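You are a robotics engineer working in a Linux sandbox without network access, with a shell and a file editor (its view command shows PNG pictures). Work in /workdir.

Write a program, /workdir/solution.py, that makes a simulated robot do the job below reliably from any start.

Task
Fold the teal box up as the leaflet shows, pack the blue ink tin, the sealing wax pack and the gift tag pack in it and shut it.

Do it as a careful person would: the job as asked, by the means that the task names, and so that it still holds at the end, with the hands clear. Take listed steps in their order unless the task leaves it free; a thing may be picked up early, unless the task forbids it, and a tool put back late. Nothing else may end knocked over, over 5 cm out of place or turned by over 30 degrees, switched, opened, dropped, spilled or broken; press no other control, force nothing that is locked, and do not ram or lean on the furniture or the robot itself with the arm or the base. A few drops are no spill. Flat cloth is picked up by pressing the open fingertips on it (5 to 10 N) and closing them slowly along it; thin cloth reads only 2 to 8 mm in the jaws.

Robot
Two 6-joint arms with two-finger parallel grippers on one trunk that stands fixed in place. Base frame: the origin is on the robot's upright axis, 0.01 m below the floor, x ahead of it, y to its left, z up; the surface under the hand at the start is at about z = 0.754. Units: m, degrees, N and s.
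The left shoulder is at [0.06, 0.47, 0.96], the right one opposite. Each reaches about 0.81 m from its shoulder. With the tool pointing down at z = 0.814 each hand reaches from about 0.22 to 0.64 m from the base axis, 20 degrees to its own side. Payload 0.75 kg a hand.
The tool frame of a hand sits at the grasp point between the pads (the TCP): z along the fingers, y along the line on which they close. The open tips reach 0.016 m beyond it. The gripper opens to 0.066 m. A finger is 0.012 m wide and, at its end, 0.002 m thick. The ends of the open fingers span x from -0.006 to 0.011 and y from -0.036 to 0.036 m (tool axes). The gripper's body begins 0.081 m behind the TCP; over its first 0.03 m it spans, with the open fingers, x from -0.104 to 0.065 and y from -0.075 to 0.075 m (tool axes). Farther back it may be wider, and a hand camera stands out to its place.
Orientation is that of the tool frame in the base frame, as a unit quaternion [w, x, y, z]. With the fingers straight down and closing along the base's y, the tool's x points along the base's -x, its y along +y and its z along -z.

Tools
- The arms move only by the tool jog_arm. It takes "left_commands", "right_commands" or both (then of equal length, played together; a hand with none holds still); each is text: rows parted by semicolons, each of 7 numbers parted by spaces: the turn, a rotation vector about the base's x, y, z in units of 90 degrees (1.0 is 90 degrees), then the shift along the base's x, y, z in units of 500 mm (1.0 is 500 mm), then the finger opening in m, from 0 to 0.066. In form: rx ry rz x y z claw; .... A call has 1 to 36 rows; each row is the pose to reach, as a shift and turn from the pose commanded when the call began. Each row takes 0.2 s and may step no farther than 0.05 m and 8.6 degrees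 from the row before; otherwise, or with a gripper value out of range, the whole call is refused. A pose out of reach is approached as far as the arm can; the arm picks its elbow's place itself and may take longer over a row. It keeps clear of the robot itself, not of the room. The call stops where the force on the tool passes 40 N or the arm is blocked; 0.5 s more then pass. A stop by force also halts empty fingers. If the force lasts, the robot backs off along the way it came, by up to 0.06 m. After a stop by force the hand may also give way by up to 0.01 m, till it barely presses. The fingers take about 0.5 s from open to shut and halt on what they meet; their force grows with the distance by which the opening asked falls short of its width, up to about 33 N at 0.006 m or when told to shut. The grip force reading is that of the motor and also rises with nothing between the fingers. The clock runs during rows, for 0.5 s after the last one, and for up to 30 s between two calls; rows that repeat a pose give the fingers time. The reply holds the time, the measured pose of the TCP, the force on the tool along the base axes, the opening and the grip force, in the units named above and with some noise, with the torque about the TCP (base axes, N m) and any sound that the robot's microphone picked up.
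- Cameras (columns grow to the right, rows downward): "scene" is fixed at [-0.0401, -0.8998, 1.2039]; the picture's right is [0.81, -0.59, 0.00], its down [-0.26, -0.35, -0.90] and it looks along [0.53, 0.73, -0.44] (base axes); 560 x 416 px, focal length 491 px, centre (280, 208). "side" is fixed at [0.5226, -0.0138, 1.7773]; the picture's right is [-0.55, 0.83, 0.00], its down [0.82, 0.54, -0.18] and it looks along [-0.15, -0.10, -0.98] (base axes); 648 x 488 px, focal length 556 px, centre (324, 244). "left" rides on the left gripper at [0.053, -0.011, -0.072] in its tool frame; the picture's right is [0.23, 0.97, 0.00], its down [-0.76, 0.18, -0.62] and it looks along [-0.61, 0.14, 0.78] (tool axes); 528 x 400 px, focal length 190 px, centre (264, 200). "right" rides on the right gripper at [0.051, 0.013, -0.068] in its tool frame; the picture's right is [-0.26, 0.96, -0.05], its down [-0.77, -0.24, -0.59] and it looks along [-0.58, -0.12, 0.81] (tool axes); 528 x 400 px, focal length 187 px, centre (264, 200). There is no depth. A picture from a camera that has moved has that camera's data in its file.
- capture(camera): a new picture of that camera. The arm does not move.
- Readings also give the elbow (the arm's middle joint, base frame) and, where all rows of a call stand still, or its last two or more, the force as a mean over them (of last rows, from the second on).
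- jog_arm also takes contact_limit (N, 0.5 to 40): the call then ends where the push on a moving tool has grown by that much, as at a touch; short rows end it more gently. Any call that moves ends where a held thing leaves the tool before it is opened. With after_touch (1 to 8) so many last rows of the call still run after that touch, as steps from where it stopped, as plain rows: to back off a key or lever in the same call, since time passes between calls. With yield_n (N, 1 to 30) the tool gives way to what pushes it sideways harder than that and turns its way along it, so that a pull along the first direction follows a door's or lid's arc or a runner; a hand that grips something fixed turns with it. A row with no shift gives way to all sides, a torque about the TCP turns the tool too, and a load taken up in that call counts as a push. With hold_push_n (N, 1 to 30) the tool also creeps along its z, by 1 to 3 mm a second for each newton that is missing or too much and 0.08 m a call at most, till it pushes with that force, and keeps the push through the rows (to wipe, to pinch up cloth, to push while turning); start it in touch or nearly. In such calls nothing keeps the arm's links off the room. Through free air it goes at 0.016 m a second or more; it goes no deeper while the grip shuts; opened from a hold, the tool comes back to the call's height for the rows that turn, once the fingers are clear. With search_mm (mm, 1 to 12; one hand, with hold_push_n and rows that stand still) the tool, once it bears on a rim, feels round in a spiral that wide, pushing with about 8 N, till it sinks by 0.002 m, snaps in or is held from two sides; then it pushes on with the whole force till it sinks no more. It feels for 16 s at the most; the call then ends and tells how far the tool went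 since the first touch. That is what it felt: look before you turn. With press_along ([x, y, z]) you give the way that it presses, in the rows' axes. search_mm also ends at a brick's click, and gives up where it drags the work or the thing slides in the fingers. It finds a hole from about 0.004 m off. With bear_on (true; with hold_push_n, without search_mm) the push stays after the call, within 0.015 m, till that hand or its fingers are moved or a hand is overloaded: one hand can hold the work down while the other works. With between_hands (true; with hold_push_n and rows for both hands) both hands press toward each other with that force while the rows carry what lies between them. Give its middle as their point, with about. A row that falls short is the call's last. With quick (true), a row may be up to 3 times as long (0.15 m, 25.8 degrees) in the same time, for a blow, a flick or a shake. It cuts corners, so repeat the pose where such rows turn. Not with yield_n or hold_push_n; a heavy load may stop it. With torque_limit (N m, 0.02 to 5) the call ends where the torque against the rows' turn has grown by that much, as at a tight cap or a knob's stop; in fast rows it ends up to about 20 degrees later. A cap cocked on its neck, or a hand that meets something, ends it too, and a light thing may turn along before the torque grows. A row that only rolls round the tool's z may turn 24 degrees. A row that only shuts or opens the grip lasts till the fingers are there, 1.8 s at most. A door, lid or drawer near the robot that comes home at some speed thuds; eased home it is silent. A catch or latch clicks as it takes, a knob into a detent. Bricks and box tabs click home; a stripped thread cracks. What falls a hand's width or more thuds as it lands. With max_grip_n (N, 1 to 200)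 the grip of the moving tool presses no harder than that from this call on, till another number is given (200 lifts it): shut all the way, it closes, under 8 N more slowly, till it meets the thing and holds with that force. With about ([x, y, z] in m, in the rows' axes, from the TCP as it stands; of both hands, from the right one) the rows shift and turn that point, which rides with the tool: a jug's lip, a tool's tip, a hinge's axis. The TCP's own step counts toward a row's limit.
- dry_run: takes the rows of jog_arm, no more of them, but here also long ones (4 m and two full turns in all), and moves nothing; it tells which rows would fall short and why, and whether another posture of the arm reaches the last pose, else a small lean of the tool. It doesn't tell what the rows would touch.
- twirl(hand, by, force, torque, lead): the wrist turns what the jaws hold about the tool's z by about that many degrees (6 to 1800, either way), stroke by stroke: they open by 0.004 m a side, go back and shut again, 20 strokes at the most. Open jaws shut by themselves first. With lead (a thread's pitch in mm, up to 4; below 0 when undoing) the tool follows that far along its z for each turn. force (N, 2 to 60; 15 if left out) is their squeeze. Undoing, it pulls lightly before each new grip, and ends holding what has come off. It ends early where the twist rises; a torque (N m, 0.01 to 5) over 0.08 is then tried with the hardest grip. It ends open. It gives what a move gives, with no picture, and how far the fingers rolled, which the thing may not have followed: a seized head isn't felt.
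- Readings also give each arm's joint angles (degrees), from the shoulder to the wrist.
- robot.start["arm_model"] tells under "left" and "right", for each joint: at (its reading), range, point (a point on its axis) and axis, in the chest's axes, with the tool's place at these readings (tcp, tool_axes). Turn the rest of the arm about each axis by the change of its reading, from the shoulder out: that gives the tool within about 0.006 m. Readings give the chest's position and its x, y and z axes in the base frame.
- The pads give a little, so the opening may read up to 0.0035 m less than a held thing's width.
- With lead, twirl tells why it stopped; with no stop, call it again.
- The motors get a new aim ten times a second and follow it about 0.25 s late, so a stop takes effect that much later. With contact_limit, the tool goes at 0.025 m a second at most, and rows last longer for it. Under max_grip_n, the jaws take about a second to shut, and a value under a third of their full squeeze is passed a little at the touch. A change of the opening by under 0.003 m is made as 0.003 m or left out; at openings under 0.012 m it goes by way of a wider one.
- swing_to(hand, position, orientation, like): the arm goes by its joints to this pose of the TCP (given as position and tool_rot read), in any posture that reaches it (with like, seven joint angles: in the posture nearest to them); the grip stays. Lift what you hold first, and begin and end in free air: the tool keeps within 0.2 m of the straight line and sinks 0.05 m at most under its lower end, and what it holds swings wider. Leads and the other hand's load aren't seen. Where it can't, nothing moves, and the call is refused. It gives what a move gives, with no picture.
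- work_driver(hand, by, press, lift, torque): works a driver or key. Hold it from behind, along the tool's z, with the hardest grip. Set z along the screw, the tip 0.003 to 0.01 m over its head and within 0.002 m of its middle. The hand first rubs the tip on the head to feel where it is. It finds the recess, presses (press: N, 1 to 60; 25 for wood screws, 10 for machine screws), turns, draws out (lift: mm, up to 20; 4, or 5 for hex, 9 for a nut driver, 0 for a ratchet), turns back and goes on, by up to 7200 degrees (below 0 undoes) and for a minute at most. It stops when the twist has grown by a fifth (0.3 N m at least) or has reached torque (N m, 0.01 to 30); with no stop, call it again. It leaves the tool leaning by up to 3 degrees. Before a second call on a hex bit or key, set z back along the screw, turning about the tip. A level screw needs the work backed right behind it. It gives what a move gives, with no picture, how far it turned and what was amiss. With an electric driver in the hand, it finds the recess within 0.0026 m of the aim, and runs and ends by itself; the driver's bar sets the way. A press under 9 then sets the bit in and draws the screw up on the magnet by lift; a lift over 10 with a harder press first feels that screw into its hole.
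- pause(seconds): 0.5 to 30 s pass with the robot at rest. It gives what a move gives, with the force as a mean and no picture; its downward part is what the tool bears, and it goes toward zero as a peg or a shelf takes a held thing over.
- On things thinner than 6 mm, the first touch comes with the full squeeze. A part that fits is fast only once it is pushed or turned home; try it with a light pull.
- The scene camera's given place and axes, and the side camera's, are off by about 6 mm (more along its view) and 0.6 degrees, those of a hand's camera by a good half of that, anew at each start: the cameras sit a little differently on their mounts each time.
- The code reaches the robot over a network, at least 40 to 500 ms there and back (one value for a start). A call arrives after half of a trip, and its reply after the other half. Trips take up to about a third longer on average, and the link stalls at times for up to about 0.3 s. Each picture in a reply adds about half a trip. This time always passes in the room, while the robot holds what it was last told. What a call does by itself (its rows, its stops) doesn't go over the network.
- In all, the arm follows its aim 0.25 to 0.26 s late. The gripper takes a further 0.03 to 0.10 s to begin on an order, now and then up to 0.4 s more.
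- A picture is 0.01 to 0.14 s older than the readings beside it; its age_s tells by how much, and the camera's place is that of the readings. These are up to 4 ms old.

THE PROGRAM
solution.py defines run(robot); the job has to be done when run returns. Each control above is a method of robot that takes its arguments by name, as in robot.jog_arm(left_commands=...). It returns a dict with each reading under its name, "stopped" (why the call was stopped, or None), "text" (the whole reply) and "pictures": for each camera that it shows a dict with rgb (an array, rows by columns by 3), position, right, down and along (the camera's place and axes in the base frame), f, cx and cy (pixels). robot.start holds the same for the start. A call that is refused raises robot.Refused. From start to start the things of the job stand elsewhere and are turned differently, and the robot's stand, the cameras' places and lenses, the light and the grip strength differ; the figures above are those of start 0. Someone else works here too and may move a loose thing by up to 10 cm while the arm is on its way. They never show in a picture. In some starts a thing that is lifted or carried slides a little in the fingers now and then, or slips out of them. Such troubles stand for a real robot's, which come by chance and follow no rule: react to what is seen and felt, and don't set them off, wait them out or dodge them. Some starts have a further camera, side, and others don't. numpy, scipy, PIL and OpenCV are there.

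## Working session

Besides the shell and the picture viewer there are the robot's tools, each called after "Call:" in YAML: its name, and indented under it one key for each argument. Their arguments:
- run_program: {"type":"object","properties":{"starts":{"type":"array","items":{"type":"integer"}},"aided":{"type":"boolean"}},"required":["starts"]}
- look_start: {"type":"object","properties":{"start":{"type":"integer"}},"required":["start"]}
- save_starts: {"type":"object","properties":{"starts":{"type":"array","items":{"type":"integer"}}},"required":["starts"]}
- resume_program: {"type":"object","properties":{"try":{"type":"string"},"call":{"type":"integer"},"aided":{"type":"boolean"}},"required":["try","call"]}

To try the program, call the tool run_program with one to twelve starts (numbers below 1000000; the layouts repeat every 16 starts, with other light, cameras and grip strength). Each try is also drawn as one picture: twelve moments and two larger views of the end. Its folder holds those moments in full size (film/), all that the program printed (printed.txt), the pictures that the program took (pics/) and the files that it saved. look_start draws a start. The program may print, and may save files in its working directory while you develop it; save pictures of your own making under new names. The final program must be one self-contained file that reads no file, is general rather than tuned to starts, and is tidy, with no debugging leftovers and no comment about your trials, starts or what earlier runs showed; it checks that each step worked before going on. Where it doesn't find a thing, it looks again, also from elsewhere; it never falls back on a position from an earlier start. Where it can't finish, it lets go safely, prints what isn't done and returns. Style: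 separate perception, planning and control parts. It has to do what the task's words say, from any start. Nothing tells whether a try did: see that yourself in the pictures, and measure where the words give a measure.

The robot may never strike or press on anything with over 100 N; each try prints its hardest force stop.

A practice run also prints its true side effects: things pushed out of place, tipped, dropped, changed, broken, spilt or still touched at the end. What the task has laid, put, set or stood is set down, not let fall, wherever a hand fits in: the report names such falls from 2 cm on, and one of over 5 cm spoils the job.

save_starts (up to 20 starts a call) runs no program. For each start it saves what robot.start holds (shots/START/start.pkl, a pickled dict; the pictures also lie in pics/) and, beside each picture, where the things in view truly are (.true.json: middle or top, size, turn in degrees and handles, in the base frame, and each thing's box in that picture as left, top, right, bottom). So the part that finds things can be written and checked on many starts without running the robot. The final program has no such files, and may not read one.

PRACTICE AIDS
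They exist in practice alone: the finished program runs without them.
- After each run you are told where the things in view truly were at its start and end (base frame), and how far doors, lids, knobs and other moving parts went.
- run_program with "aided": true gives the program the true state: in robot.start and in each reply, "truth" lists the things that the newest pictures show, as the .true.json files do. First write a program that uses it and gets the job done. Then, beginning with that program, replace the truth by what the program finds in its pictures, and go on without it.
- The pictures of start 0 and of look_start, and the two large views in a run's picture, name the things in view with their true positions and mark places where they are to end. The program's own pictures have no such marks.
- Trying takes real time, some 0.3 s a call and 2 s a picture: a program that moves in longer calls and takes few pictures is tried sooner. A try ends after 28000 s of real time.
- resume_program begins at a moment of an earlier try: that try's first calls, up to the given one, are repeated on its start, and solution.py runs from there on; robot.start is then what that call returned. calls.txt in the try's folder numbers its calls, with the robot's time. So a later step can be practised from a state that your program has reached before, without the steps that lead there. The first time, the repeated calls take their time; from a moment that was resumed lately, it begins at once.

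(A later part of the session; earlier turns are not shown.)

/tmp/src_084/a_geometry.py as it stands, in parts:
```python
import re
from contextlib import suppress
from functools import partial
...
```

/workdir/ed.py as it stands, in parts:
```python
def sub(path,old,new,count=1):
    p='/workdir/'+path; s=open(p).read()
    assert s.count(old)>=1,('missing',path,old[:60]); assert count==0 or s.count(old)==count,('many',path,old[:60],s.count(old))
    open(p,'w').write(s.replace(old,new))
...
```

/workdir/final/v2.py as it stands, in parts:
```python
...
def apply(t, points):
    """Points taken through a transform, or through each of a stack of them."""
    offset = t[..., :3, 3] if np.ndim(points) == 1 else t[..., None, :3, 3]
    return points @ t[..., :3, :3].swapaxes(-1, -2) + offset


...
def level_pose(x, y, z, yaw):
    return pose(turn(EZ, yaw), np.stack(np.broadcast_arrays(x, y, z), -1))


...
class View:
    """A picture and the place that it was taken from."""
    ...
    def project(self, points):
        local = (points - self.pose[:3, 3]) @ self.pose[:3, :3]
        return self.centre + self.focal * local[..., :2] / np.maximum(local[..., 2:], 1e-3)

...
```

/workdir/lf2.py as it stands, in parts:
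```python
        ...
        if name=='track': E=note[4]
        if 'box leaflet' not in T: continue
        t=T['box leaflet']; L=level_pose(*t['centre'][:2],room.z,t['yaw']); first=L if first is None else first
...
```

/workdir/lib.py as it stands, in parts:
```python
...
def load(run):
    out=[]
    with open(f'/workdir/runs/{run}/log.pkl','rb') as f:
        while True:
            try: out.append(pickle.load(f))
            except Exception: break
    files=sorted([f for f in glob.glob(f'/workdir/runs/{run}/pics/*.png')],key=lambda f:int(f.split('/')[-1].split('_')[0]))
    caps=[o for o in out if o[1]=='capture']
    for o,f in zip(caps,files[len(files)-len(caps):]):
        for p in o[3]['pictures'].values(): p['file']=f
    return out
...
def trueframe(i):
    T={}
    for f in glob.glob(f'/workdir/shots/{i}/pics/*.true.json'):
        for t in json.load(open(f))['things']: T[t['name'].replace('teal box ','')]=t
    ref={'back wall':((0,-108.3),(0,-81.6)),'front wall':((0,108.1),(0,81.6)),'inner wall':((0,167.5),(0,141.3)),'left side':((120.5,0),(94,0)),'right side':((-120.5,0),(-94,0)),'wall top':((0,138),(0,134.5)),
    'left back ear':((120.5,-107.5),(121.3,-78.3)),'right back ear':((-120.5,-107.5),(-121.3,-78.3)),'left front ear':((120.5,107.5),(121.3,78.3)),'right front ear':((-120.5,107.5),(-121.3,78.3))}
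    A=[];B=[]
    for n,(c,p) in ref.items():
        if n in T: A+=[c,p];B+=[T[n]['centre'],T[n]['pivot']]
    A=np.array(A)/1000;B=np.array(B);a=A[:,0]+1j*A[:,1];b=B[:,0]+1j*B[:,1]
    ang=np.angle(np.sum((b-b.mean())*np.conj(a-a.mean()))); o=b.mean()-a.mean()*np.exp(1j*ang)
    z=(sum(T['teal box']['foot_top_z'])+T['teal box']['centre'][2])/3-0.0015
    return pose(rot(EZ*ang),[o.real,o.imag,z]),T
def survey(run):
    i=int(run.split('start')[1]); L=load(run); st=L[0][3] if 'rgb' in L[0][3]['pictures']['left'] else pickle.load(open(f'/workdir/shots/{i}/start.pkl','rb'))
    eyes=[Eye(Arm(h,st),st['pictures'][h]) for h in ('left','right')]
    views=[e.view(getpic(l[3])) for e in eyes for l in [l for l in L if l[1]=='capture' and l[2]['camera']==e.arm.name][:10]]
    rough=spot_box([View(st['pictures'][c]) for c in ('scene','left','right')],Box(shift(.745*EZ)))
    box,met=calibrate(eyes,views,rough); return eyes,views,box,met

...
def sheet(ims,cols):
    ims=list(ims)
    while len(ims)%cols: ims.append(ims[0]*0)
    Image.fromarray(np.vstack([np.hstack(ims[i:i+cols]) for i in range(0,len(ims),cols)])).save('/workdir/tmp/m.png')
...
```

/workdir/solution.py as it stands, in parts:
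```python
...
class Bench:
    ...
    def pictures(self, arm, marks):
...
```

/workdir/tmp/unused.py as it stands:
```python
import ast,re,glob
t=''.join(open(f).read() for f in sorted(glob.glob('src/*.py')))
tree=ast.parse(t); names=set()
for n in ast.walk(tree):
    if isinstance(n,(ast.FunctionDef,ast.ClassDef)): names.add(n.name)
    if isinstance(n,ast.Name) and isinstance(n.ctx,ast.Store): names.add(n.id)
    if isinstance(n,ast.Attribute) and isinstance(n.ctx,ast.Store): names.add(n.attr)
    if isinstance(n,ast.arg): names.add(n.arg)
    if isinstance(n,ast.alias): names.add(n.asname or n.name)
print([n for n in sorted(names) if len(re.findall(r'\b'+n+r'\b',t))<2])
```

```bash
cd /workdir && ./py - <<'E'
from lib import *
ims=[]
for i in sorted(map(int,__import__('os').listdir('shots'))):
    st=pickle.load(open(f'shots/{i}/start.pkl','rb')); T={}
    for f in glob.glob(f'shots/{i}/pics/*.true.json'):
        for t in json.load(open(f))['things']: T[t['name']]=t
    if 'box leaflet' not in T: continue
    t=T['box leaflet']; L=level_pose(*t['centre'],t['yaw']); s=np.array(t['size'])/2
    u,v=np.meshgrid(np.linspace(-1.05,1.05,400),np.linspace(1.05,-1.05,290))
    P=apply(L,np.stack([u*s[0],v*s[1],v*s[2]],-1).reshape(-1,3)).reshape(290,400,3)
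    best=None
    for c,p in st['pictures'].items():
        V=View(p); px=V.project(P); im=cv2.remap(p['rgb'],px.astype('f4'),None,cv2.INTER_CUBIC)
        a=abs(cv2.contourArea(np.float32([px[0,0],px[0,-1],px[-1,-1],px[-1,0]]))); sc=min(a,9e4)**.3*((im.mean(2)>90).mean())**3
        if best is None or sc>best[0]: best=sc,im
    im=best[1].copy(); cv2.putText(im,str(i),(330,280),0,.6,(255,0,0),2); ims.append((best[0],im))
ims=[im for _,im in sorted(ims,key=lambda e:-e[0])[:16]]
sheet(ims,4)
E
```

```text
(no output)
```

View /workdir/tmp/m.png

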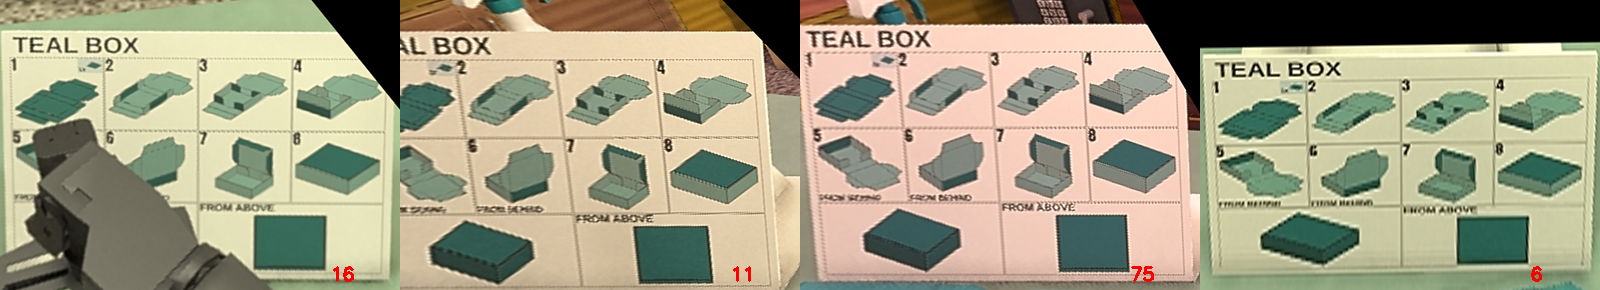

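```bash
cd /workdir && ./py - <<'E'
from ed import *
sub('src/a_geometry.py','import re\n','''"""Folds the teal box in the leaflet's order, packs three things in it and shuts it.

Perception fits a model of the hinged blank, and of each pack, to the hand cameras' pictures.
Planning lists the ways to do a step and picks the one that leaves the arms the most room.
Control makes the soft arms follow the fingertip paths of that plan.
The job repeats each step until the cameras show that it has worked.
"""

import re
''')
E
awk 'length>100' src/*.py; python3 tmp/unused.py; cat src/*.py > solution.py; python3 -c "import solution" && cp solution.py final/v3.py; grep -n -E 'print\(|open\(|truth|pickle|TODO' solution.py
```

```text
[]
2129:        print(f"Stopped: {trouble}. Not done: {'; '.join(name for name, _ in steps)}.")
```

Call:
run_program:
  starts: [112,132,126,111,139,50002,123461,777783,4109,90009,31338,600012]

```text
start 112: the program ran to its end; ended at 1435 s after 655 calls; force stops 0; side effects: none; picture: runs/087_start112/film.png
truly, at the start (base frame, m): teal box middle [0.377, -0.227, 0.756], turned 171.0 degrees; blue ink tin middle [0.506, 0.159, 0.768], turned 160.0 degrees; teal box inside top [0.377, -0.229, 0.757], turned 171.0 degrees; sealing wax pack middle [0.52, 0.08, 0.767], turned 17.0 degrees; gift tag pack middle [0.545, 0.0, 0.767], turned -176.0 degrees; teal box front wall middle [0.394, -0.12, 0.756], turned to -0.0 degrees (shut 90.0, open 0.0); teal box right side middle [0.258, -0.208, 0.756], turned to 0.0 degrees (shut 90.0, open 0.0); teal box wall top middle [0.398, -0.09, 0.756], turned to -0.0 degrees (shut 90.0, open 0.0); teal box back wall middle [0.361, -0.334, 0.756], turned to -0.0 degrees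 (shut 90.0, open 0.0); teal box right front ear middle [0.274, -0.102, 0.756], turned to -0.0 degrees (shut 90.0, open 0.0); teal box left side middle [0.496, -0.245, 0.756], turned to 0.0 degrees (shut 90.0, open 0.0); teal box inner wall middle [0.403, -0.061, 0.756], turned to -0.0 degrees (shut 90.0, open 0.0); teal box right back ear middle [0.242, -0.315, 0.756], turned to 0.0 degrees (shut 90.0, open 0.0); teal box left front ear middle [0.513, -0.139, 0.756], turned to -0.0 degrees (shut 90.0, open 0.0); picking tray middle [0.528, 0.086, 0.761], turned -163.0 degrees; teal box left back ear middle [0.48, -0.352, 0.756], turned to 0.0 degrees (shut 90.0, open 0.0)
truly, at the end (base frame, m): teal box middle [0.376, -0.04, 0.756], turned -169.0 degrees; blue ink tin middle [0.334, -0.031, 0.767], turned 101.0 degrees; teal box inside top [0.376, -0.042, 0.757], turned -169.0 degrees; sealing wax pack middle [0.391, -0.089, 0.766], turned 11.0 degrees; gift tag pack middle [0.405, -0.014, 0.766], turned 101.0 degrees; teal box right back ear middle [0.327, -0.13, 0.783], turned to 89.4 degrees (shut 90.0, open 0.0); teal box back wall middle [0.392, -0.121, 0.783], turned to 87.6 degrees (shut 90.0, open 0.0); box leaflet middle [0.657, -0.385, 0.887], turned -104.0 degrees; teal box left back ear middle [0.455, -0.104, 0.783], turned to 89.5 degrees (shut 90.0, open 0.0); teal box right lid wing middle [0.289, -0.061, 0.79], turned to 92.4 degrees (shut 90.0, open 0.0); teal box right side middle [0.283, -0.059, 0.783], turned to 89.4 degrees (shut 90.0, open 0.0); teal box lid middle [0.377, -0.047, 0.81], turned to 91.7 degrees (shut 90.0, open 0.0); teal box wall top middle [0.36, 0.037, 0.809], turned to 82.5 degrees (shut 90.0, open 0.0); teal box front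 wall middle [0.36, 0.04, 0.783], turned to 89.5 degrees (shut 90.0, open 0.0); teal box inner wall middle [0.361, 0.033, 0.784], turned to 96.7 degrees (shut 90.0, open 0.0); teal box left front ear middle [0.424, 0.049, 0.783], turned to 89.6 degrees (shut 90.0, open 0.0)
truly, parts that move: teal box front wall turns from 90 (shut) to 0 (open) degrees: -0 at the start, -2.9 to 90.5 on the way, 89.5 at the end; teal box right side turns from 90 (shut) to 0 (open) degrees: 0 at the start, 0 to 142.9 on the way, 89.4 at the end; teal box wall top turns from 90 (shut) to 0 (open) degrees: -0 at the start, -0.1 to 97.7 on the way, 82.5 at the end; teal box back wall turns from 90 (shut) to 0 (open) degrees: -0 at the start, -2.4 to 90.5 on the way, 87.6 at the end; teal box right front ear turns from 90 (shut) to 0 (open) degrees: -0 at the start, -18.9 to 141.2 on the way, 89.6 at the end; teal box left side turns from 90 (shut) to 0 (open) degrees: 0 at the start, 0 to 146 on the way, 89.6 at the end; teal box inner wall turns from 90 (shut) to 0 (open) degrees: -0 at the start, -0 to 110.5 on the way, 96.7 at the end; teal box right back ear turns from 90 (shut) to 0 (open) degrees: 0 at the start, -18.8 to 153.8 on the way, 89.4 at the end

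start 132: the program ran to its end; ended at 1496 s after 653 calls; force stops 0; side effects: none; picture: runs/087_start132/film.png
truly, at the start (base frame, m): teal box middle [0.403, -0.13, 0.749], turned -171.0 degrees; blue ink tin middle [0.604, 0.186, 0.761], turned 173.0 degrees; teal box inside top [0.403, -0.132, 0.751], turned -171.0 degrees; sealing wax pack middle [0.493, 0.182, 0.761], turned -75.0 degrees; gift tag pack middle [0.409, 0.169, 0.761], turned -96.0 degrees; teal box back wall middle [0.42, -0.237, 0.749], turned to -0.0 degrees (shut 90.0, open 0.0); teal box right side middle [0.284, -0.149, 0.749], turned to 0.0 degrees (shut 90.0, open 0.0); teal box front wall middle [0.386, -0.023, 0.749], turned to -0.0 degrees (shut 90.0, open 0.0); teal box left side middle [0.522, -0.111, 0.749], turned to 0.0 degrees (shut 90.0, open 0.0); teal box right back ear middle [0.301, -0.255, 0.749], turned to 0.0 degrees (shut 90.0, open 0.0); teal box wall top middle [0.381, 0.006, 0.749], turned to -0.0 degrees (shut 90.0, open 0.0); teal box right front ear middle [0.267, -0.043, 0.749], turned to -0.0 degrees (shut 90.0, open 0.0); teal box left back ear middle [0.539, -0.217, 0.749], turned to 0.0 degrees (shut 90.0, open 0.0); teal box left front ear middle [0.505, -0.005, 0.749], turned to -0.0 degrees (shut 90.0, open 0.0); teal box inner wall middle [0.376, 0.035, 0.749], turned to -0.0 degrees (shut 90.0, open 0.0); teal box lid middle [0.437, -0.339, 0.749], turned to 0.0 degrees (shut 90.0, open 0.0)
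truly, at the end (base frame, m): teal box middle [0.402, -0.007, 0.749], turned -163.0 degrees; blue ink tin middle [0.362, -0.002, 0.76], turned 107.0 degrees; teal box inside top [0.403, -0.008, 0.751], turned -163.0 degrees; sealing wax pack middle [0.423, -0.052, 0.759], turned -163.0 degrees; gift tag pack middle [0.43, 0.019, 0.759], turned -73.0 degrees; teal box right back ear middle [0.362, -0.1, 0.776], turned to 89.5 degrees (shut 90.0, open 0.0); teal box wall top middle [0.38, 0.069, 0.802], turned to 84.9 degrees (shut 90.0, open 0.0); picking tray middle [0.514, 0.173, 0.754], turned -92.0 degrees; teal box back wall middle [0.426, -0.086, 0.776], turned to 87.6 degrees (shut 90.0, open 0.0); teal box front wall middle [0.379, 0.072, 0.776], turned to 89.5 degrees (shut 90.0, open 0.0); teal box left front ear middle [0.442, 0.087, 0.776], turned to 89.6 degrees (shut 90.0, open 0.0); teal box inner wall middle [0.381, 0.065, 0.777], turned to 94.3 degrees (shut 90.0, open 0.0); teal box lid flap middle [0.382, 0.061, 0.781], turned to 87.8 degrees (shut 90.0, open 0.0); teal box right front ear middle [0.318, 0.05, 0.776], turned to 89.6 degrees (shut 90.0, open 0.0); teal box right lid wing middle [0.319, -0.035, 0.782], turned to 94.1 degrees (shut 90.0, open 0.0); teal box right side middle [0.312, -0.033, 0.776], turned to 89.5 degrees (shut 90.0, open 0.0)
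truly, parts that move: teal box back wall turns from 90 (shut) to 0 (open) degrees: -0 at the start, -1.8 to 90.5 on the way, 87.6 at the end; teal box right side turns from 90 (shut) to 0 (open) degrees: 0 at the start, 0 to 146.8 on the way, 89.5 at the end; teal box front wall turns from 90 (shut) to 0 (open) degrees: -0 at the start, -2.5 to 90.5 on the way, 89.5 at the end; teal box left side turns from 90 (shut) to 0 (open) degrees: 0 at the start, 0 to 143.7 on the way, 89.6 at the end; teal box right back ear turns from 90 (shut) to 0 (open) degrees: 0 at the start, -27.9 to 154.7 on the way, 89.5 at the end; teal box wall top turns from 90 (shut) to 0 (open) degrees: -0 at the start, -0.2 to 97.5 on the way, 84.9 at the end; teal box right front ear turns from 90 (shut) to 0 (open) degrees: -0 at the start, -27.9 to 141.8 on the way, 89.6 at the end; teal box left back ear turns from 90 (shut) to 0 (open) degrees: 0 at the start, -20.6 to 151.1 on the way, 89.5 at the end

start 126: the program ran to its end; ended at 1621 s after 734 calls; force stops 0; side effects: none; picture: runs/087_start126/film.png
truly, at the start (base frame, m): teal box middle [0.393, -0.114, 0.753], turned 177.0 degrees; blue ink tin middle [0.44, 0.197, 0.765], turned 164.0 degrees; teal box inside top [0.393, -0.116, 0.755], turned 177.0 degrees; sealing wax pack middle [0.513, 0.197, 0.765], turned -92.0 degrees; gift tag pack middle [0.596, 0.165, 0.764], turned -107.0 degrees; teal box right side middle [0.272, -0.108, 0.753], turned to 0.0 degrees (shut 90.0, open 0.0); teal box inner wall middle [0.4, 0.054, 0.753], turned to -0.0 degrees (shut 90.0, open 0.0); teal box right back ear middle [0.267, -0.216, 0.753], turned to 0.0 degrees (shut 90.0, open 0.0); teal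 box back wall middle [0.388, -0.222, 0.753], turned to -0.0 degrees (shut 90.0, open 0.0); picking tray middle [0.517, 0.175, 0.758], turned -106.0 degrees; teal box wall top middle [0.399, 0.024, 0.753], turned to -0.0 degrees (shut 90.0, open 0.0); teal box right front ear middle [0.277, -0.001, 0.753], turned to -0.0 degrees (shut 90.0, open 0.0); teal box front wall middle [0.398, -0.006, 0.753], turned to -0.0 degrees (shut 90.0, open 0.0); teal box left side middle [0.513, -0.119, 0.753], turned to 0.0 degrees (shut 90.0, open 0.0); teal box right lid wing middle [0.273, -0.323, 0.753], turned to 0.0 degrees (shut 90.0, open 0.0); teal box lid middle [0.383, -0.325, 0.753], turned to 0.0 degrees (shut 90.0, open 0.0)
truly, at the end (base frame, m): teal box middle [0.375, -0.015, 0.753], turned -165.0 degrees; blue ink tin middle [0.336, -0.005, 0.764], turned 106.0 degrees; teal box inside top [0.375, -0.017, 0.755], turned -165.0 degrees; sealing wax pack middle [0.391, -0.062, 0.764], turned -165.0 degrees; gift tag pack middle [0.399, 0.007, 0.763], turned -75.0 degrees; teal box right back ear middle [0.333, -0.108, 0.78], turned to 89.5 degrees (shut 90.0, open 0.0); teal box back wall middle [0.397, -0.095, 0.78], turned to 87.6 degrees (shut 90.0, open 0.0); teal box wall top middle [0.354, 0.06, 0.806], turned to 87.6 degrees (shut 90.0, open 0.0); box leaflet middle [0.648, -0.28, 0.884], turned -96.0 degrees; picking tray middle [0.519, 0.174, 0.758], turned -106.0 degrees; teal box front wall middle [0.353, 0.064, 0.78], turned to 89.5 degrees (shut 90.0, open 0.0); teal box left front ear middle [0.417, 0.078, 0.78], turned to 89.6 degrees (shut 90.0, open 0.0); teal box inner wall middle [0.355, 0.057, 0.78], turned to 91.6 degrees (shut 90.0, open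 0.0); teal box lid flap middle [0.356, 0.052, 0.785], turned to 87.6 degrees (shut 90.0, open 0.0); teal box right lid wing middle [0.291, -0.042, 0.786], turned to 93.7 degrees (shut 90.0, open 0.0); teal box right front ear middle [0.292, 0.043, 0.78], turned to 89.6 degrees (shut 90.0, open 0.0)
truly, parts that move: teal box right side turns from 90 (shut) to 0 (open) degrees: 0 at the start, 0 to 146.5 on the way, 89.5 at the end; teal box inner wall turns from 90 (shut) to 0 (open) degrees: -0 at the start, -0 to 109.4 on the way, 91.6 at the end; teal box right back ear turns from 90 (shut) to 0 (open) degrees: 0 at the start, -27.9 to 154.5 on the way, 89.5 at the end; teal box back wall turns from 90 (shut) to 0 (open) degrees: -0 at the start, -2.2 to 90.5 on the way, 87.6 at the end; teal box wall top turns from 90 (shut) to 0 (open) degrees: -0 at the start, -0 to 97.3 on the way, 87.6 at the end; teal box right front ear turns from 90 (shut) to 0 (open) degrees: -0 at the start, -27.9 to 141.1 on the way, 89.6 at the end; teal box front wall turns from 90 (shut) to 0 (open) degrees: -0 at the start, -4.7 to 90.7 on the way, 89.5 at the end; teal box left side turns from 90 (shut) to 0 (open) degrees: 0 at the start, 0 to 145.6 on the way, 89.4 at the end

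start 111: the program ran to its end; ended at 1679 s after 704 calls; force stops 0; side effects: none; picture: runs/087_start111/film.png
truly, at the start (base frame, m): teal box middle [0.361, -0.152, 0.754], turned 168.0 degrees; blue ink tin middle [0.455, 0.283, 0.765], turned 53.0 degrees; teal box inside top [0.361, -0.153, 0.755], turned 168.0 degrees; sealing wax pack middle [0.445, 0.186, 0.765], turned -13.0 degrees; gift tag pack middle [0.422, 0.103, 0.765], turned 16.0 degrees; picking tray middle [0.438, 0.206, 0.758], turned -8.0 degrees; teal box front wall middle [0.384, -0.046, 0.754], turned to -0.0 degrees (shut 90.0, open 0.0); teal box wall top middle [0.391, -0.017, 0.754], turned to -0.0 degrees (shut 90.0, open 0.0); teal box right side middle [0.244, -0.126, 0.754], turned to 0.0 degrees (shut 90.0, open 0.0); teal box right front ear middle [0.267, -0.021, 0.754], turned to -0.0 degrees (shut 90.0, open 0.0); teal box inner wall middle [0.397, 0.012, 0.754], turned to -0.0 degrees (shut 90.0, open 0.0); teal box back wall middle [0.338, -0.258, 0.754], turned to -0.0 degrees (shut 90.0, open 0.0); teal box left side middle [0.479, -0.177, 0.754], turned to 0.0 degrees (shut 90.0, open 0.0); teal box left front ear middle [0.502, -0.072, 0.754], turned to -0.0 degrees (shut 90.0, open 0.0); teal box right back ear middle [0.221, -0.231, 0.754], turned to 0.0 degrees (shut 90.0, open 0.0); teal box left back ear middle [0.456, -0.282, 0.754], turned to 0.0 degrees (shut 90.0, open 0.0)
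truly, at the end (base frame, m): teal box middle [0.342, -0.041, 0.754], turned 178.0 degrees; blue ink tin middle [0.306, -0.024, 0.764], turned -90.0 degrees; teal box inside top [0.342, -0.043, 0.755], turned 178.0 degrees; sealing wax pack middle [0.354, -0.092, 0.764], turned -3.0 degrees; gift tag pack middle [0.379, -0.024, 0.764], turned -92.0 degrees; picking tray middle [0.441, 0.203, 0.758], turned -7.0 degrees; box leaflet middle [0.605, -0.293, 0.885], turned -110.0 degrees; teal box back wall middle [0.34, -0.124, 0.78], turned to 87.6 degrees (shut 90.0, open 0.0); teal box right back ear middle [0.275, -0.118, 0.78], turned to 89.5 degrees (shut 90.0, open 0.0); teal box left back ear middle [0.405, -0.121, 0.781], turned to 89.5 degrees (shut 90.0, open 0.0); teal box lid middle [0.342, -0.048, 0.807], turned to 92.0 degrees (shut 90.0, open 0.0); teal box wall top middle [0.344, 0.037, 0.807], turned to 83.3 degrees (shut 90.0, open 0.0); teal box front wall middle [0.344, 0.041, 0.78], turned to 89.5 degrees (shut 90.0, open 0.0); teal box right front ear middle [0.279, 0.039, 0.78], turned to 89.6 degrees (shut 90.0, open 0.0); teal box right lid wing middle [0.254, -0.042, 0.787], turned to 94.9 degrees (shut 90.0, open 0.0); teal box inner wall middle [0.344, 0.034, 0.781], turned to 95.8 degrees (shut 90.0, open 0.0)
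truly, parts that move: teal box front wall turns from 90 (shut) to 0 (open) degrees: -0 at the start, -1.9 to 90.5 on the way, 89.5 at the end; teal box wall top turns from 90 (shut) to 0 (open) degrees: -0 at the start, -0.1 to 97.7 on the way, 83.3 at the end; teal box right side turns from 90 (shut) to 0 (open) degrees: 0 at the start, 0 to 149.4 on the way, 90.2 at the end; teal box right front ear turns from 90 (shut) to 0 (open) degrees: -0 at the start, -36.7 to 141.1 on the way, 89.6 at the end; teal box inner wall turns from 90 (shut) to 0 (open) degrees: -0 at the start, -0 to 109.6 on the way, 95.8 at the end; teal box back wall turns from 90 (shut) to 0 (open) degrees: -0 at the start, -7.4 to 90.5 on the way, 87.6 at the end; teal box left side turns from 90 (shut) to 0 (open) degrees: 0 at the start, 0 to 144.1 on the way, 89.4 at the end; teal box left front ear turns from 90 (shut) to 0 (open) degrees: -0 at the start, -21.7 to 141.8 on the way, 89.6 at the end

start 139: the program ran to its end; ended at 1950 s after 808 calls; force stops 1, the hardest at 61 N; side effects: none; picture: runs/087_start139/film.png
truly, at the start (base frame, m): teal box middle [0.323, -0.219, 0.74], turned -178.0 degrees; blue ink tin middle [0.389, 0.219, 0.752], turned -14.0 degrees; teal box inside top [0.323, -0.221, 0.742], turned -178.0 degrees; sealing wax pack middle [0.378, 0.134, 0.752], turned 149.0 degrees; gift tag pack middle [0.356, 0.044, 0.752], turned 42.0 degrees; teal box back wall middle [0.326, -0.328, 0.74], turned to -0.0 degrees (shut 90.0, open 0.0); teal box left side middle [0.443, -0.216, 0.74], turned to 0.0 degrees (shut 90.0, open 0.0); picking tray middle [0.378, 0.134, 0.745], turned 179.0 degrees; teal box inner wall middle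 [0.318, -0.052, 0.74], turned to -0.0 degrees (shut 90.0, open 0.0); teal box left back ear middle [0.447, -0.323, 0.74], turned to 0.0 degrees (shut 90.0, open 0.0); box leaflet middle [0.573, -0.361, 0.872], turned -87.0 degrees; teal box front wall middle [0.319, -0.111, 0.74], turned to -0.0 degrees (shut 90.0, open 0.0); teal box right side middle [0.202, -0.223, 0.74], turned to 0.0 degrees (shut 90.0, open 0.0); teal box wall top middle [0.318, -0.081, 0.74], turned to -0.0 degrees (shut 90.0, open 0.0); teal box right back ear middle [0.206, -0.331, 0.74], turned to 0.0 degrees (shut 90.0, open 0.0); teal box left front ear middle [0.44, -0.108, 0.74], turned to -0.0 degrees (shut 90.0, open 0.0)
truly, at the end (base frame, m): teal box middle [0.284, -0.095, 0.74], turned 179.0 degrees; blue ink tin middle [0.246, -0.076, 0.751], turned 88.0 degrees; teal box inside top [0.284, -0.097, 0.742], turned 179.0 degrees; sealing wax pack middle [0.287, -0.147, 0.751], turned 179.0 degrees; gift tag pack middle [0.319, -0.078, 0.751], turned 89.0 degrees; teal box back wall middle [0.282, -0.178, 0.767], turned to 87.6 degrees (shut 90.0, open 0.0); teal box left back ear middle [0.347, -0.175, 0.767], turned to 89.5 degrees (shut 90.0, open 0.0); box leaflet middle [0.601, -0.365, 0.872], turned -89.0 degrees; teal box right back ear middle [0.217, -0.173, 0.767], turned to 89.5 degrees (shut 90.0, open 0.0); teal box lid middle [0.284, -0.102, 0.793], turned to 92.3 degrees (shut 90.0, open 0.0); picking tray middle [0.378, 0.134, 0.745], turned 179.0 degrees; teal box left lid wing middle [0.373, -0.101, 0.773], turned to 89.3 degrees (shut 90.0, open 0.0); teal box left side middle [0.378, -0.097, 0.767], turned to 89.4 degrees (shut 90.0, open 0.0); teal box right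 lid wing middle [0.195, -0.097, 0.773], turned to 92.3 degrees (shut 90.0, open 0.0); teal box right side middle [0.189, -0.094, 0.767], turned to 89.5 degrees (shut 90.0, open 0.0); teal box wall top middle [0.285, -0.017, 0.794], turned to 84.0 degrees (shut 90.0, open 0.0)
truly, parts that move: teal box back wall turns from 90 (shut) to 0 (open) degrees: -0 at the start, -1.6 to 90.5 on the way, 87.6 at the end; teal box left side turns from 90 (shut) to 0 (open) degrees: 0 at the start, 0 to 144 on the way, 89.4 at the end; teal box inner wall turns from 90 (shut) to 0 (open) degrees: -0 at the start, -0 to 109.7 on the way, 95.3 at the end; teal box left back ear turns from 90 (shut) to 0 (open) degrees: 0 at the start, -17.8 to 152.3 on the way, 89.5 at the end; teal box front wall turns from 90 (shut) to 0 (open) degrees: -0 at the start, -3.6 to 90.5 on the way, 89.5 at the end; teal box right side turns from 90 (shut) to 0 (open) degrees: 0 at the start, 0 to 143.3 on the way, 89.5 at the end; teal box wall top turns from 90 (shut) to 0 (open) degrees: -0 at the start, -0.1 to 97.8 on the way, 84 at the end; teal box right back ear turns from 90 (shut) to 0 (open) degrees: 0 at the start, -19.8 to 154.1 on the way, 89.5 at the end

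start 50002: the program ran to its end; ended at 1616 s after 715 calls; force stops 0; side effects: none; picture: runs/087_start50002/film.png
truly, at the start (base frame, m): teal box middle [0.352, -0.146, 0.738], turned -175.0 degrees; blue ink tin middle [0.332, 0.157, 0.75], turned 83.0 degrees; teal box inside top [0.352, -0.147, 0.74], turned -175.0 degrees; sealing wax pack middle [0.401, 0.175, 0.75], turned -64.0 degrees; gift tag pack middle [0.463, 0.219, 0.749], turned 37.0 degrees; picking tray middle [0.402, 0.184, 0.742], turned -70.0 degrees; teal box front wall middle [0.342, -0.038, 0.738], turned to -0.0 degrees (shut 90.0, open 0.0); teal box inner wall middle [0.337, 0.021, 0.738], turned to -0.0 degrees (shut 90.0, open 0.0); teal box right side middle [0.232, -0.156, 0.738], turned to 0.0 degrees (shut 90.0, open 0.0); teal box wall top middle [0.34, -0.008, 0.738], turned to -0.0 degrees (shut 90.0, open 0.0); teal box right front ear middle [0.222, -0.049, 0.738], turned to -0.0 degrees (shut 90.0, open 0.0); teal box back wall middle [0.362, -0.254, 0.738], turned to -0.0 degrees (shut 90.0, open 0.0); teal box left side middle [0.472, -0.135, 0.738], turned to 0.0 degrees (shut 90.0, open 0.0); teal box left front ear middle [0.462, -0.028, 0.738], turned to -0.0 degrees (shut 90.0, open 0.0); teal box right back ear middle [0.242, -0.264, 0.738], turned to 0.0 degrees (shut 90.0, open 0.0); teal box left back ear middle [0.482, -0.242, 0.738], turned to 0.0 degrees (shut 90.0, open 0.0)
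truly, at the end (base frame, m): teal box middle [0.353, -0.035, 0.738], turned -169.0 degrees; blue ink tin middle [0.317, -0.027, 0.749], turned -80.0 degrees; teal box inside top [0.353, -0.036, 0.74], turned -169.0 degrees; sealing wax pack middle [0.371, -0.083, 0.749], turned 11.0 degrees; gift tag pack middle [0.384, -0.012, 0.748], turned -79.0 degrees; picking tray middle [0.402, 0.184, 0.742], turned -70.0 degrees; teal box right back ear middle [0.304, -0.124, 0.765], turned to 89.5 degrees (shut 90.0, open 0.0); teal box back wall middle [0.368, -0.116, 0.765], turned to 87.6 degrees (shut 90.0, open 0.0); teal box left back ear middle [0.431, -0.1, 0.765], turned to 89.5 degrees (shut 90.0, open 0.0); box leaflet middle [0.652, -0.243, 0.869], turned -102.0 degrees; teal box lid middle [0.354, -0.042, 0.792], turned to 92.1 degrees (shut 90.0, open 0.0); teal box right lid wing middle [0.267, -0.054, 0.771], turned to 93.3 degrees (shut 90.0, open 0.0); teal box wall top middle [0.339, 0.043, 0.791], turned to 87.3 degrees (shut 90.0, open 0.0); teal box right side middle [0.261, -0.052, 0.765], turned to 89.8 degrees (shut 90.0, open 0.0); teal box front wall middle [0.338, 0.046, 0.765], turned to 89.5 degrees (shut 90.0, open 0.0); teal box left front ear middle [0.402, 0.054, 0.765], turned to 89.6 degrees (shut 90.0, open 0.0)
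truly, parts that move: teal box front wall turns from 90 (shut) to 0 (open) degrees: -0 at the start, -2.7 to 90.7 on the way, 89.5 at the end; teal box inner wall turns from 90 (shut) to 0 (open) degrees: -0 at the start, -0 to 109.7 on the way, 92 at the end; teal box right side turns from 90 (shut) to 0 (open) degrees: 0 at the start, 0 to 145 on the way, 89.8 at the end; teal box wall top turns from 90 (shut) to 0 (open) degrees: -0 at the start, -0.1 to 97.7 on the way, 87.3 at the end; teal box right front ear turns from 90 (shut) to 0 (open) degrees: -0 at the start, -24.4 to 142 on the way, 89.6 at the end; teal box back wall turns from 90 (shut) to 0 (open) degrees: -0 at the start, -2.1 to 90.5 on the way, 87.6 at the end; teal box left side turns from 90 (shut) to 0 (open) degrees: 0 at the start, 0 to 144.1 on the way, 89.5 at the end; teal box left front ear turns from 90 (shut) to 0 (open) degrees: -0 at the start, -21.9 to 141.7 on the way, 89.6 at the end

start 123461: the program ran to its end; ended at 1585 s after 687 calls; force stops 0; side effects: none; picture: runs/087_start123461/film.png
truly, at the start (base frame, m): teal box middle [0.326, 0.043, 0.744], turned -176.0 degrees; blue ink tin middle [0.216, 0.352, 0.755], turned 50.0 degrees; teal box inside top [0.326, 0.041, 0.745], turned -176.0 degrees; sealing wax pack middle [0.283, 0.337, 0.756], turned 83.0 degrees; gift tag pack middle [0.37, 0.342, 0.755], turned 6.0 degrees; teal box right side middle [0.206, 0.034, 0.744], turned to 0.0 degrees (shut 90.0, open 0.0); teal box back wall middle [0.334, -0.065, 0.744], turned to -0.0 degrees (shut 90.0, open 0.0); teal box right back ear middle [0.214, -0.074, 0.744], turned to 0.0 degrees (shut 90.0, open 0.0); teal box front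 wall middle [0.318, 0.151, 0.744], turned to -0.0 degrees (shut 90.0, open 0.0); teal box right front ear middle [0.198, 0.141, 0.744], turned to -0.0 degrees (shut 90.0, open 0.0); teal box wall top middle [0.316, 0.18, 0.744], turned to -0.0 degrees (shut 90.0, open 0.0); teal box left side middle [0.446, 0.051, 0.744], turned to 0.0 degrees (shut 90.0, open 0.0); teal box inner wall middle [0.314, 0.21, 0.744], turned to -0.0 degrees (shut 90.0, open 0.0); teal box left back ear middle [0.454, -0.056, 0.744], turned to 0.0 degrees (shut 90.0, open 0.0); picking tray middle [0.285, 0.349, 0.749], turned -86.0 degrees; teal box left front ear middle [0.438, 0.159, 0.744], turned to -0.0 degrees (shut 90.0, open 0.0)
truly, at the end (base frame, m): teal box middle [0.354, -0.041, 0.744], turned -161.0 degrees; blue ink tin middle [0.313, -0.035, 0.754], turned 109.0 degrees; teal box inside top [0.354, -0.042, 0.745], turned -161.0 degrees; sealing wax pack middle [0.382, -0.087, 0.754], turned -162.0 degrees; gift tag pack middle [0.379, -0.011, 0.754], turned 109.0 degrees; picking tray middle [0.285, 0.349, 0.749], turned -86.0 degrees; teal box right back ear middle [0.317, -0.136, 0.77], turned to 89.5 degrees (shut 90.0, open 0.0); teal box back wall middle [0.38, -0.119, 0.77], turned to 87.6 degrees (shut 90.0, open 0.0); teal box right lid wing middle [0.271, -0.072, 0.776], turned to 94.0 degrees (shut 90.0, open 0.0); teal box right side middle [0.264, -0.071, 0.77], turned to 89.7 degrees (shut 90.0, open 0.0); teal box left back ear middle [0.44, -0.095, 0.77], turned to 89.5 degrees (shut 90.0, open 0.0); teal box lid middle [0.356, -0.048, 0.797], turned to 92.4 degrees (shut 90.0, open 0.0); teal box wall top middle [0.329, 0.034, 0.797], turned to 90.6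 degrees (shut 90.0, open 0.0); teal box left front ear middle [0.39, 0.054, 0.77], turned to 89.6 degrees (shut 90.0, open 0.0); box leaflet middle [0.614, 0.15, 0.875], turned -84.0 degrees; teal box front wall middle [0.328, 0.037, 0.77], turned to 89.5 degrees (shut 90.0, open 0.0)
truly, parts that move: teal box right side turns from 90 (shut) to 0 (open) degrees: 0 at the start, 0 to 142.7 on the way, 89.7 at the end; teal box back wall turns from 90 (shut) to 0 (open) degrees: -0 at the start, -2 to 90.5 on the way, 87.6 at the end; teal box right back ear turns from 90 (shut) to 0 (open) degrees: 0 at the start, -18.1 to 152.4 on the way, 89.5 at the end; teal box front wall turns from 90 (shut) to 0 (open) degrees: -0 at the start, -1 to 91 on the way, 89.5 at the end; teal box right front ear turns from 90 (shut) to 0 (open) degrees: -0 at the start, -18.1 to 141 on the way, 89.6 at the end; teal box wall top turns from 90 (shut) to 0 (open) degrees: -0 at the start, -0.2 to 94.8 on the way, 90.6 at the end; teal box left side turns from 90 (shut) to 0 (open) degrees: 0 at the start, 0 to 145.5 on the way, 89.7 at the end; teal box inner wall turns from 90 (shut) to 0 (open) degrees: -0 at the start, -0 to 109.3 on the way, 88.7 at the end

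start 777783: the program ran to its end; ended at 1551 s after 704 calls; force stops 0; side effects: none; picture: runs/087_start777783/film.png
truly, at the start (base frame, m): teal box middle [0.454, -0.204, 0.75], turned 173.0 degrees; blue ink tin middle [0.536, 0.052, 0.762], turned -168.0 degrees; teal box inside top [0.453, -0.205, 0.752], turned 173.0 degrees; sealing wax pack middle [0.526, 0.165, 0.763], turned 176.0 degrees; gift tag pack middle [0.509, 0.238, 0.762], turned -3.0 degrees; teal box right front ear middle [0.347, -0.082, 0.75], turned to -0.0 degrees (shut 90.0, open 0.0); teal box right side middle [0.334, -0.189, 0.75], turned to 0.0 degrees (shut 90.0, open 0.0); picking tray middle [0.518, 0.139, 0.755], turned 6.0 degrees; teal box front wall middle [0.467, -0.096, 0.75], turned to -0.0 degrees (shut 90.0, open 0.0); teal box inner wall middle [0.474, -0.037, 0.75], turned to -0.0 degrees (shut 90.0, open 0.0); teal box wall top middle [0.471, -0.066, 0.75], turned to -0.0 degrees (shut 90.0, open 0.0); teal box right back ear middle [0.321, -0.295, 0.75], turned to 0.0 degrees (shut 90.0, open 0.0); teal box back wall middle [0.44, -0.311, 0.75], turned to -0.0 degrees (shut 90.0, open 0.0); teal box left front ear middle [0.587, -0.112, 0.75], turned to -0.0 degrees (shut 90.0, open 0.0); teal box left side middle [0.573, -0.219, 0.75], turned to 0.0 degrees (shut 90.0, open 0.0); teal box right lid wing middle [0.318, -0.403, 0.75], turned to 0.0 degrees (shut 90.0, open 0.0)
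truly, at the end (base frame, m): teal box middle [0.385, -0.081, 0.75], turned 173.0 degrees; blue ink tin middle [0.353, -0.061, 0.761], turned 84.0 degrees; teal box inside top [0.385, -0.083, 0.752], turned 173.0 degrees; sealing wax pack middle [0.387, -0.135, 0.762], turned 174.0 degrees; gift tag pack middle [0.421, -0.07, 0.761], turned -97.0 degrees; teal box back wall middle [0.375, -0.163, 0.777], turned to 87.7 degrees (shut 90.0, open 0.0); teal box right back ear middle [0.311, -0.151, 0.777], turned to 89.5 degrees (shut 90.0, open 0.0); teal box left back ear middle [0.44, -0.167, 0.777], turned to 89.5 degrees (shut 90.0, open 0.0); teal box lid middle [0.384, -0.088, 0.802], turned to 93.3 degrees (shut 90.0, open 0.0); teal box right lid wing middle [0.297, -0.074, 0.782], turned to 93.9 degrees (shut 90.0, open 0.0); teal box right side middle [0.292, -0.07, 0.777], turned to 89.7 degrees (shut 90.0, open 0.0); teal box left lid wing middle [0.471, -0.096, 0.782], turned to 95.7 degrees (shut 90.0, open 0.0); picking tray middle [0.519, 0.141, 0.755], turned 6.0 degrees; teal box left side middle [0.479, -0.093, 0.777], turned to 89.8 degrees (shut 90.0, open 0.0)
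truly, parts that move: teal box right front ear turns from 90 (shut) to 0 (open) degrees: -0 at the start, -35.4 to 142.3 on the way, 89.6 at the end; teal box right side turns from 90 (shut) to 0 (open) degrees: 0 at the start, 0 to 148 on the way, 89.7 at the end; teal box front wall turns from 90 (shut) to 0 (open) degrees: -0 at the start, -3.5 to 90.7 on the way, 89.5 at the end; teal box inner wall turns from 90 (shut) to 0 (open) degrees: -0 at the start, -0 to 109.6 on the way, 92.5 at the end; teal box wall top turns from 90 (shut) to 0 (open) degrees: -0 at the start, -0.1 to 97.5 on the way, 86.7 at the end; teal box right back ear turns from 90 (shut) to 0 (open) degrees: 0 at the start, -35.4 to 152.1 on the way, 89.5 at the end; teal box back wall turns from 90 (shut) to 0 (open) degrees: -0 at the start, -1.8 to 90.5 on the way, 87.7 at the end; teal box left front ear turns from 90 (shut) to 0 (open) degrees: -0 at the start, -27.9 to 141.4 on the way, 89.6 at the end

start 4109: the program ran to its end; ended at 1785 s after 742 calls; force stops 0; side effects: none; picture: runs/087_start4109/film.png
truly, at the start (base frame, m): teal box middle [0.271, 0.004, 0.754], turned -173.0 degrees; blue ink tin middle [0.447, 0.282, 0.766], turned -120.0 degrees; teal box inside top [0.272, 0.002, 0.756], turned -173.0 degrees; sealing wax pack middle [0.374, 0.307, 0.767], turned -139.0 degrees; gift tag pack middle [0.291, 0.353, 0.766], turned -3.0 degrees; dish soap middle [0.537, 0.461, 0.865], turned 168.0 degrees; teal box left side middle [0.391, 0.019, 0.754], turned to 0.0 degrees (shut 90.0, open 0.0); teal box back wall middle [0.285, -0.104, 0.754], turned to -0.0 degrees (shut 90.0, open 0.0); teal box front wall middle [0.257, 0.111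, 0.754], turned to -0.0 degrees (shut 90.0, open 0.0); picking tray middle [0.364, 0.314, 0.759], turned 62.0 degrees; teal box right side middle [0.152, -0.012, 0.754], turned to 0.0 degrees (shut 90.0, open 0.0); teal box left back ear middle [0.405, -0.087, 0.754], turned to 0.0 degrees (shut 90.0, open 0.0); teal box wall top middle [0.254, 0.141, 0.754], turned to -0.0 degrees (shut 90.0, open 0.0); teal box left front ear middle [0.377, 0.126, 0.754], turned to -0.0 degrees (shut 90.0, open 0.0); teal box right back ear middle [0.166, -0.118, 0.754], turned to 0.0 degrees (shut 90.0, open 0.0); teal box inner wall middle [0.25, 0.17, 0.754], turned to -0.0 degrees (shut 90.0, open 0.0)
truly, at the end (base frame, m): teal box middle [0.314, -0.037, 0.754], turned -169.0 degrees; blue ink tin middle [0.273, -0.024, 0.765], turned 101.0 degrees; teal box inside top [0.314, -0.039, 0.756], turned -169.0 degrees; sealing wax pack middle [0.332, -0.085, 0.765], turned -167.0 degrees; gift tag pack middle [0.342, -0.01, 0.765], turned 101.0 degrees; picking tray middle [0.364, 0.313, 0.759], turned 62.0 degrees; dish soap middle [0.537, 0.461, 0.865], turned 168.0 degrees; teal box back wall middle [0.329, -0.118, 0.781], turned to 87.6 degrees (shut 90.0, open 0.0); teal box left back ear middle [0.392, -0.102, 0.781], turned to 89.5 degrees (shut 90.0, open 0.0); teal box lid middle [0.315, -0.044, 0.808], turned to 92.2 degrees (shut 90.0, open 0.0); teal box wall top middle [0.299, 0.04, 0.807], turned to 87.4 degrees (shut 90.0, open 0.0); teal box right lid wing middle [0.228, -0.057, 0.787], turned to 95.1 degrees (shut 90.0, open 0.0); teal box left front ear middle [0.362, 0.052, 0.781], turned to 89.6 degrees (shut 90.0, open 0.0); teal box right side middle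 [0.221, -0.055, 0.781], turned to 89.4 degrees (shut 90.0, open 0.0); teal box front wall middle [0.298, 0.043, 0.781], turned to 89.5 degrees (shut 90.0, open 0.0); teal box inner wall middle [0.3, 0.036, 0.782], turned to 91.8 degrees (shut 90.0, open 0.0)
truly, parts that move: teal box left side turns from 90 (shut) to 0 (open) degrees: 0 at the start, 0 to 146.5 on the way, 90.1 at the end; teal box back wall turns from 90 (shut) to 0 (open) degrees: -0 at the start, -3.5 to 90.5 on the way, 87.6 at the end; teal box front wall turns from 90 (shut) to 0 (open) degrees: -0 at the start, -2.6 to 90.5 on the way, 89.5 at the end; teal box right side turns from 90 (shut) to 0 (open) degrees: 0 at the start, 0 to 152.3 on the way, 89.4 at the end; teal box left back ear turns from 90 (shut) to 0 (open) degrees: 0 at the start, -27.9 to 150.1 on the way, 89.5 at the end; teal box wall top turns from 90 (shut) to 0 (open) degrees: -0 at the start, -0.1 to 97.6 on the way, 87.4 at the end; teal box left front ear turns from 90 (shut) to 0 (open) degrees: -0 at the start, -27.9 to 141.2 on the way, 89.6 at the end; teal box right back ear turns from 90 (shut) to 0 (open) degrees: 0 at the start, -50.3 to 154 on the way, 89.5 at the end

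start 90009: the program ran to its end; ended at 1654 s after 664 calls; force stops 0; side effects: none; picture: runs/087_start90009/film.png
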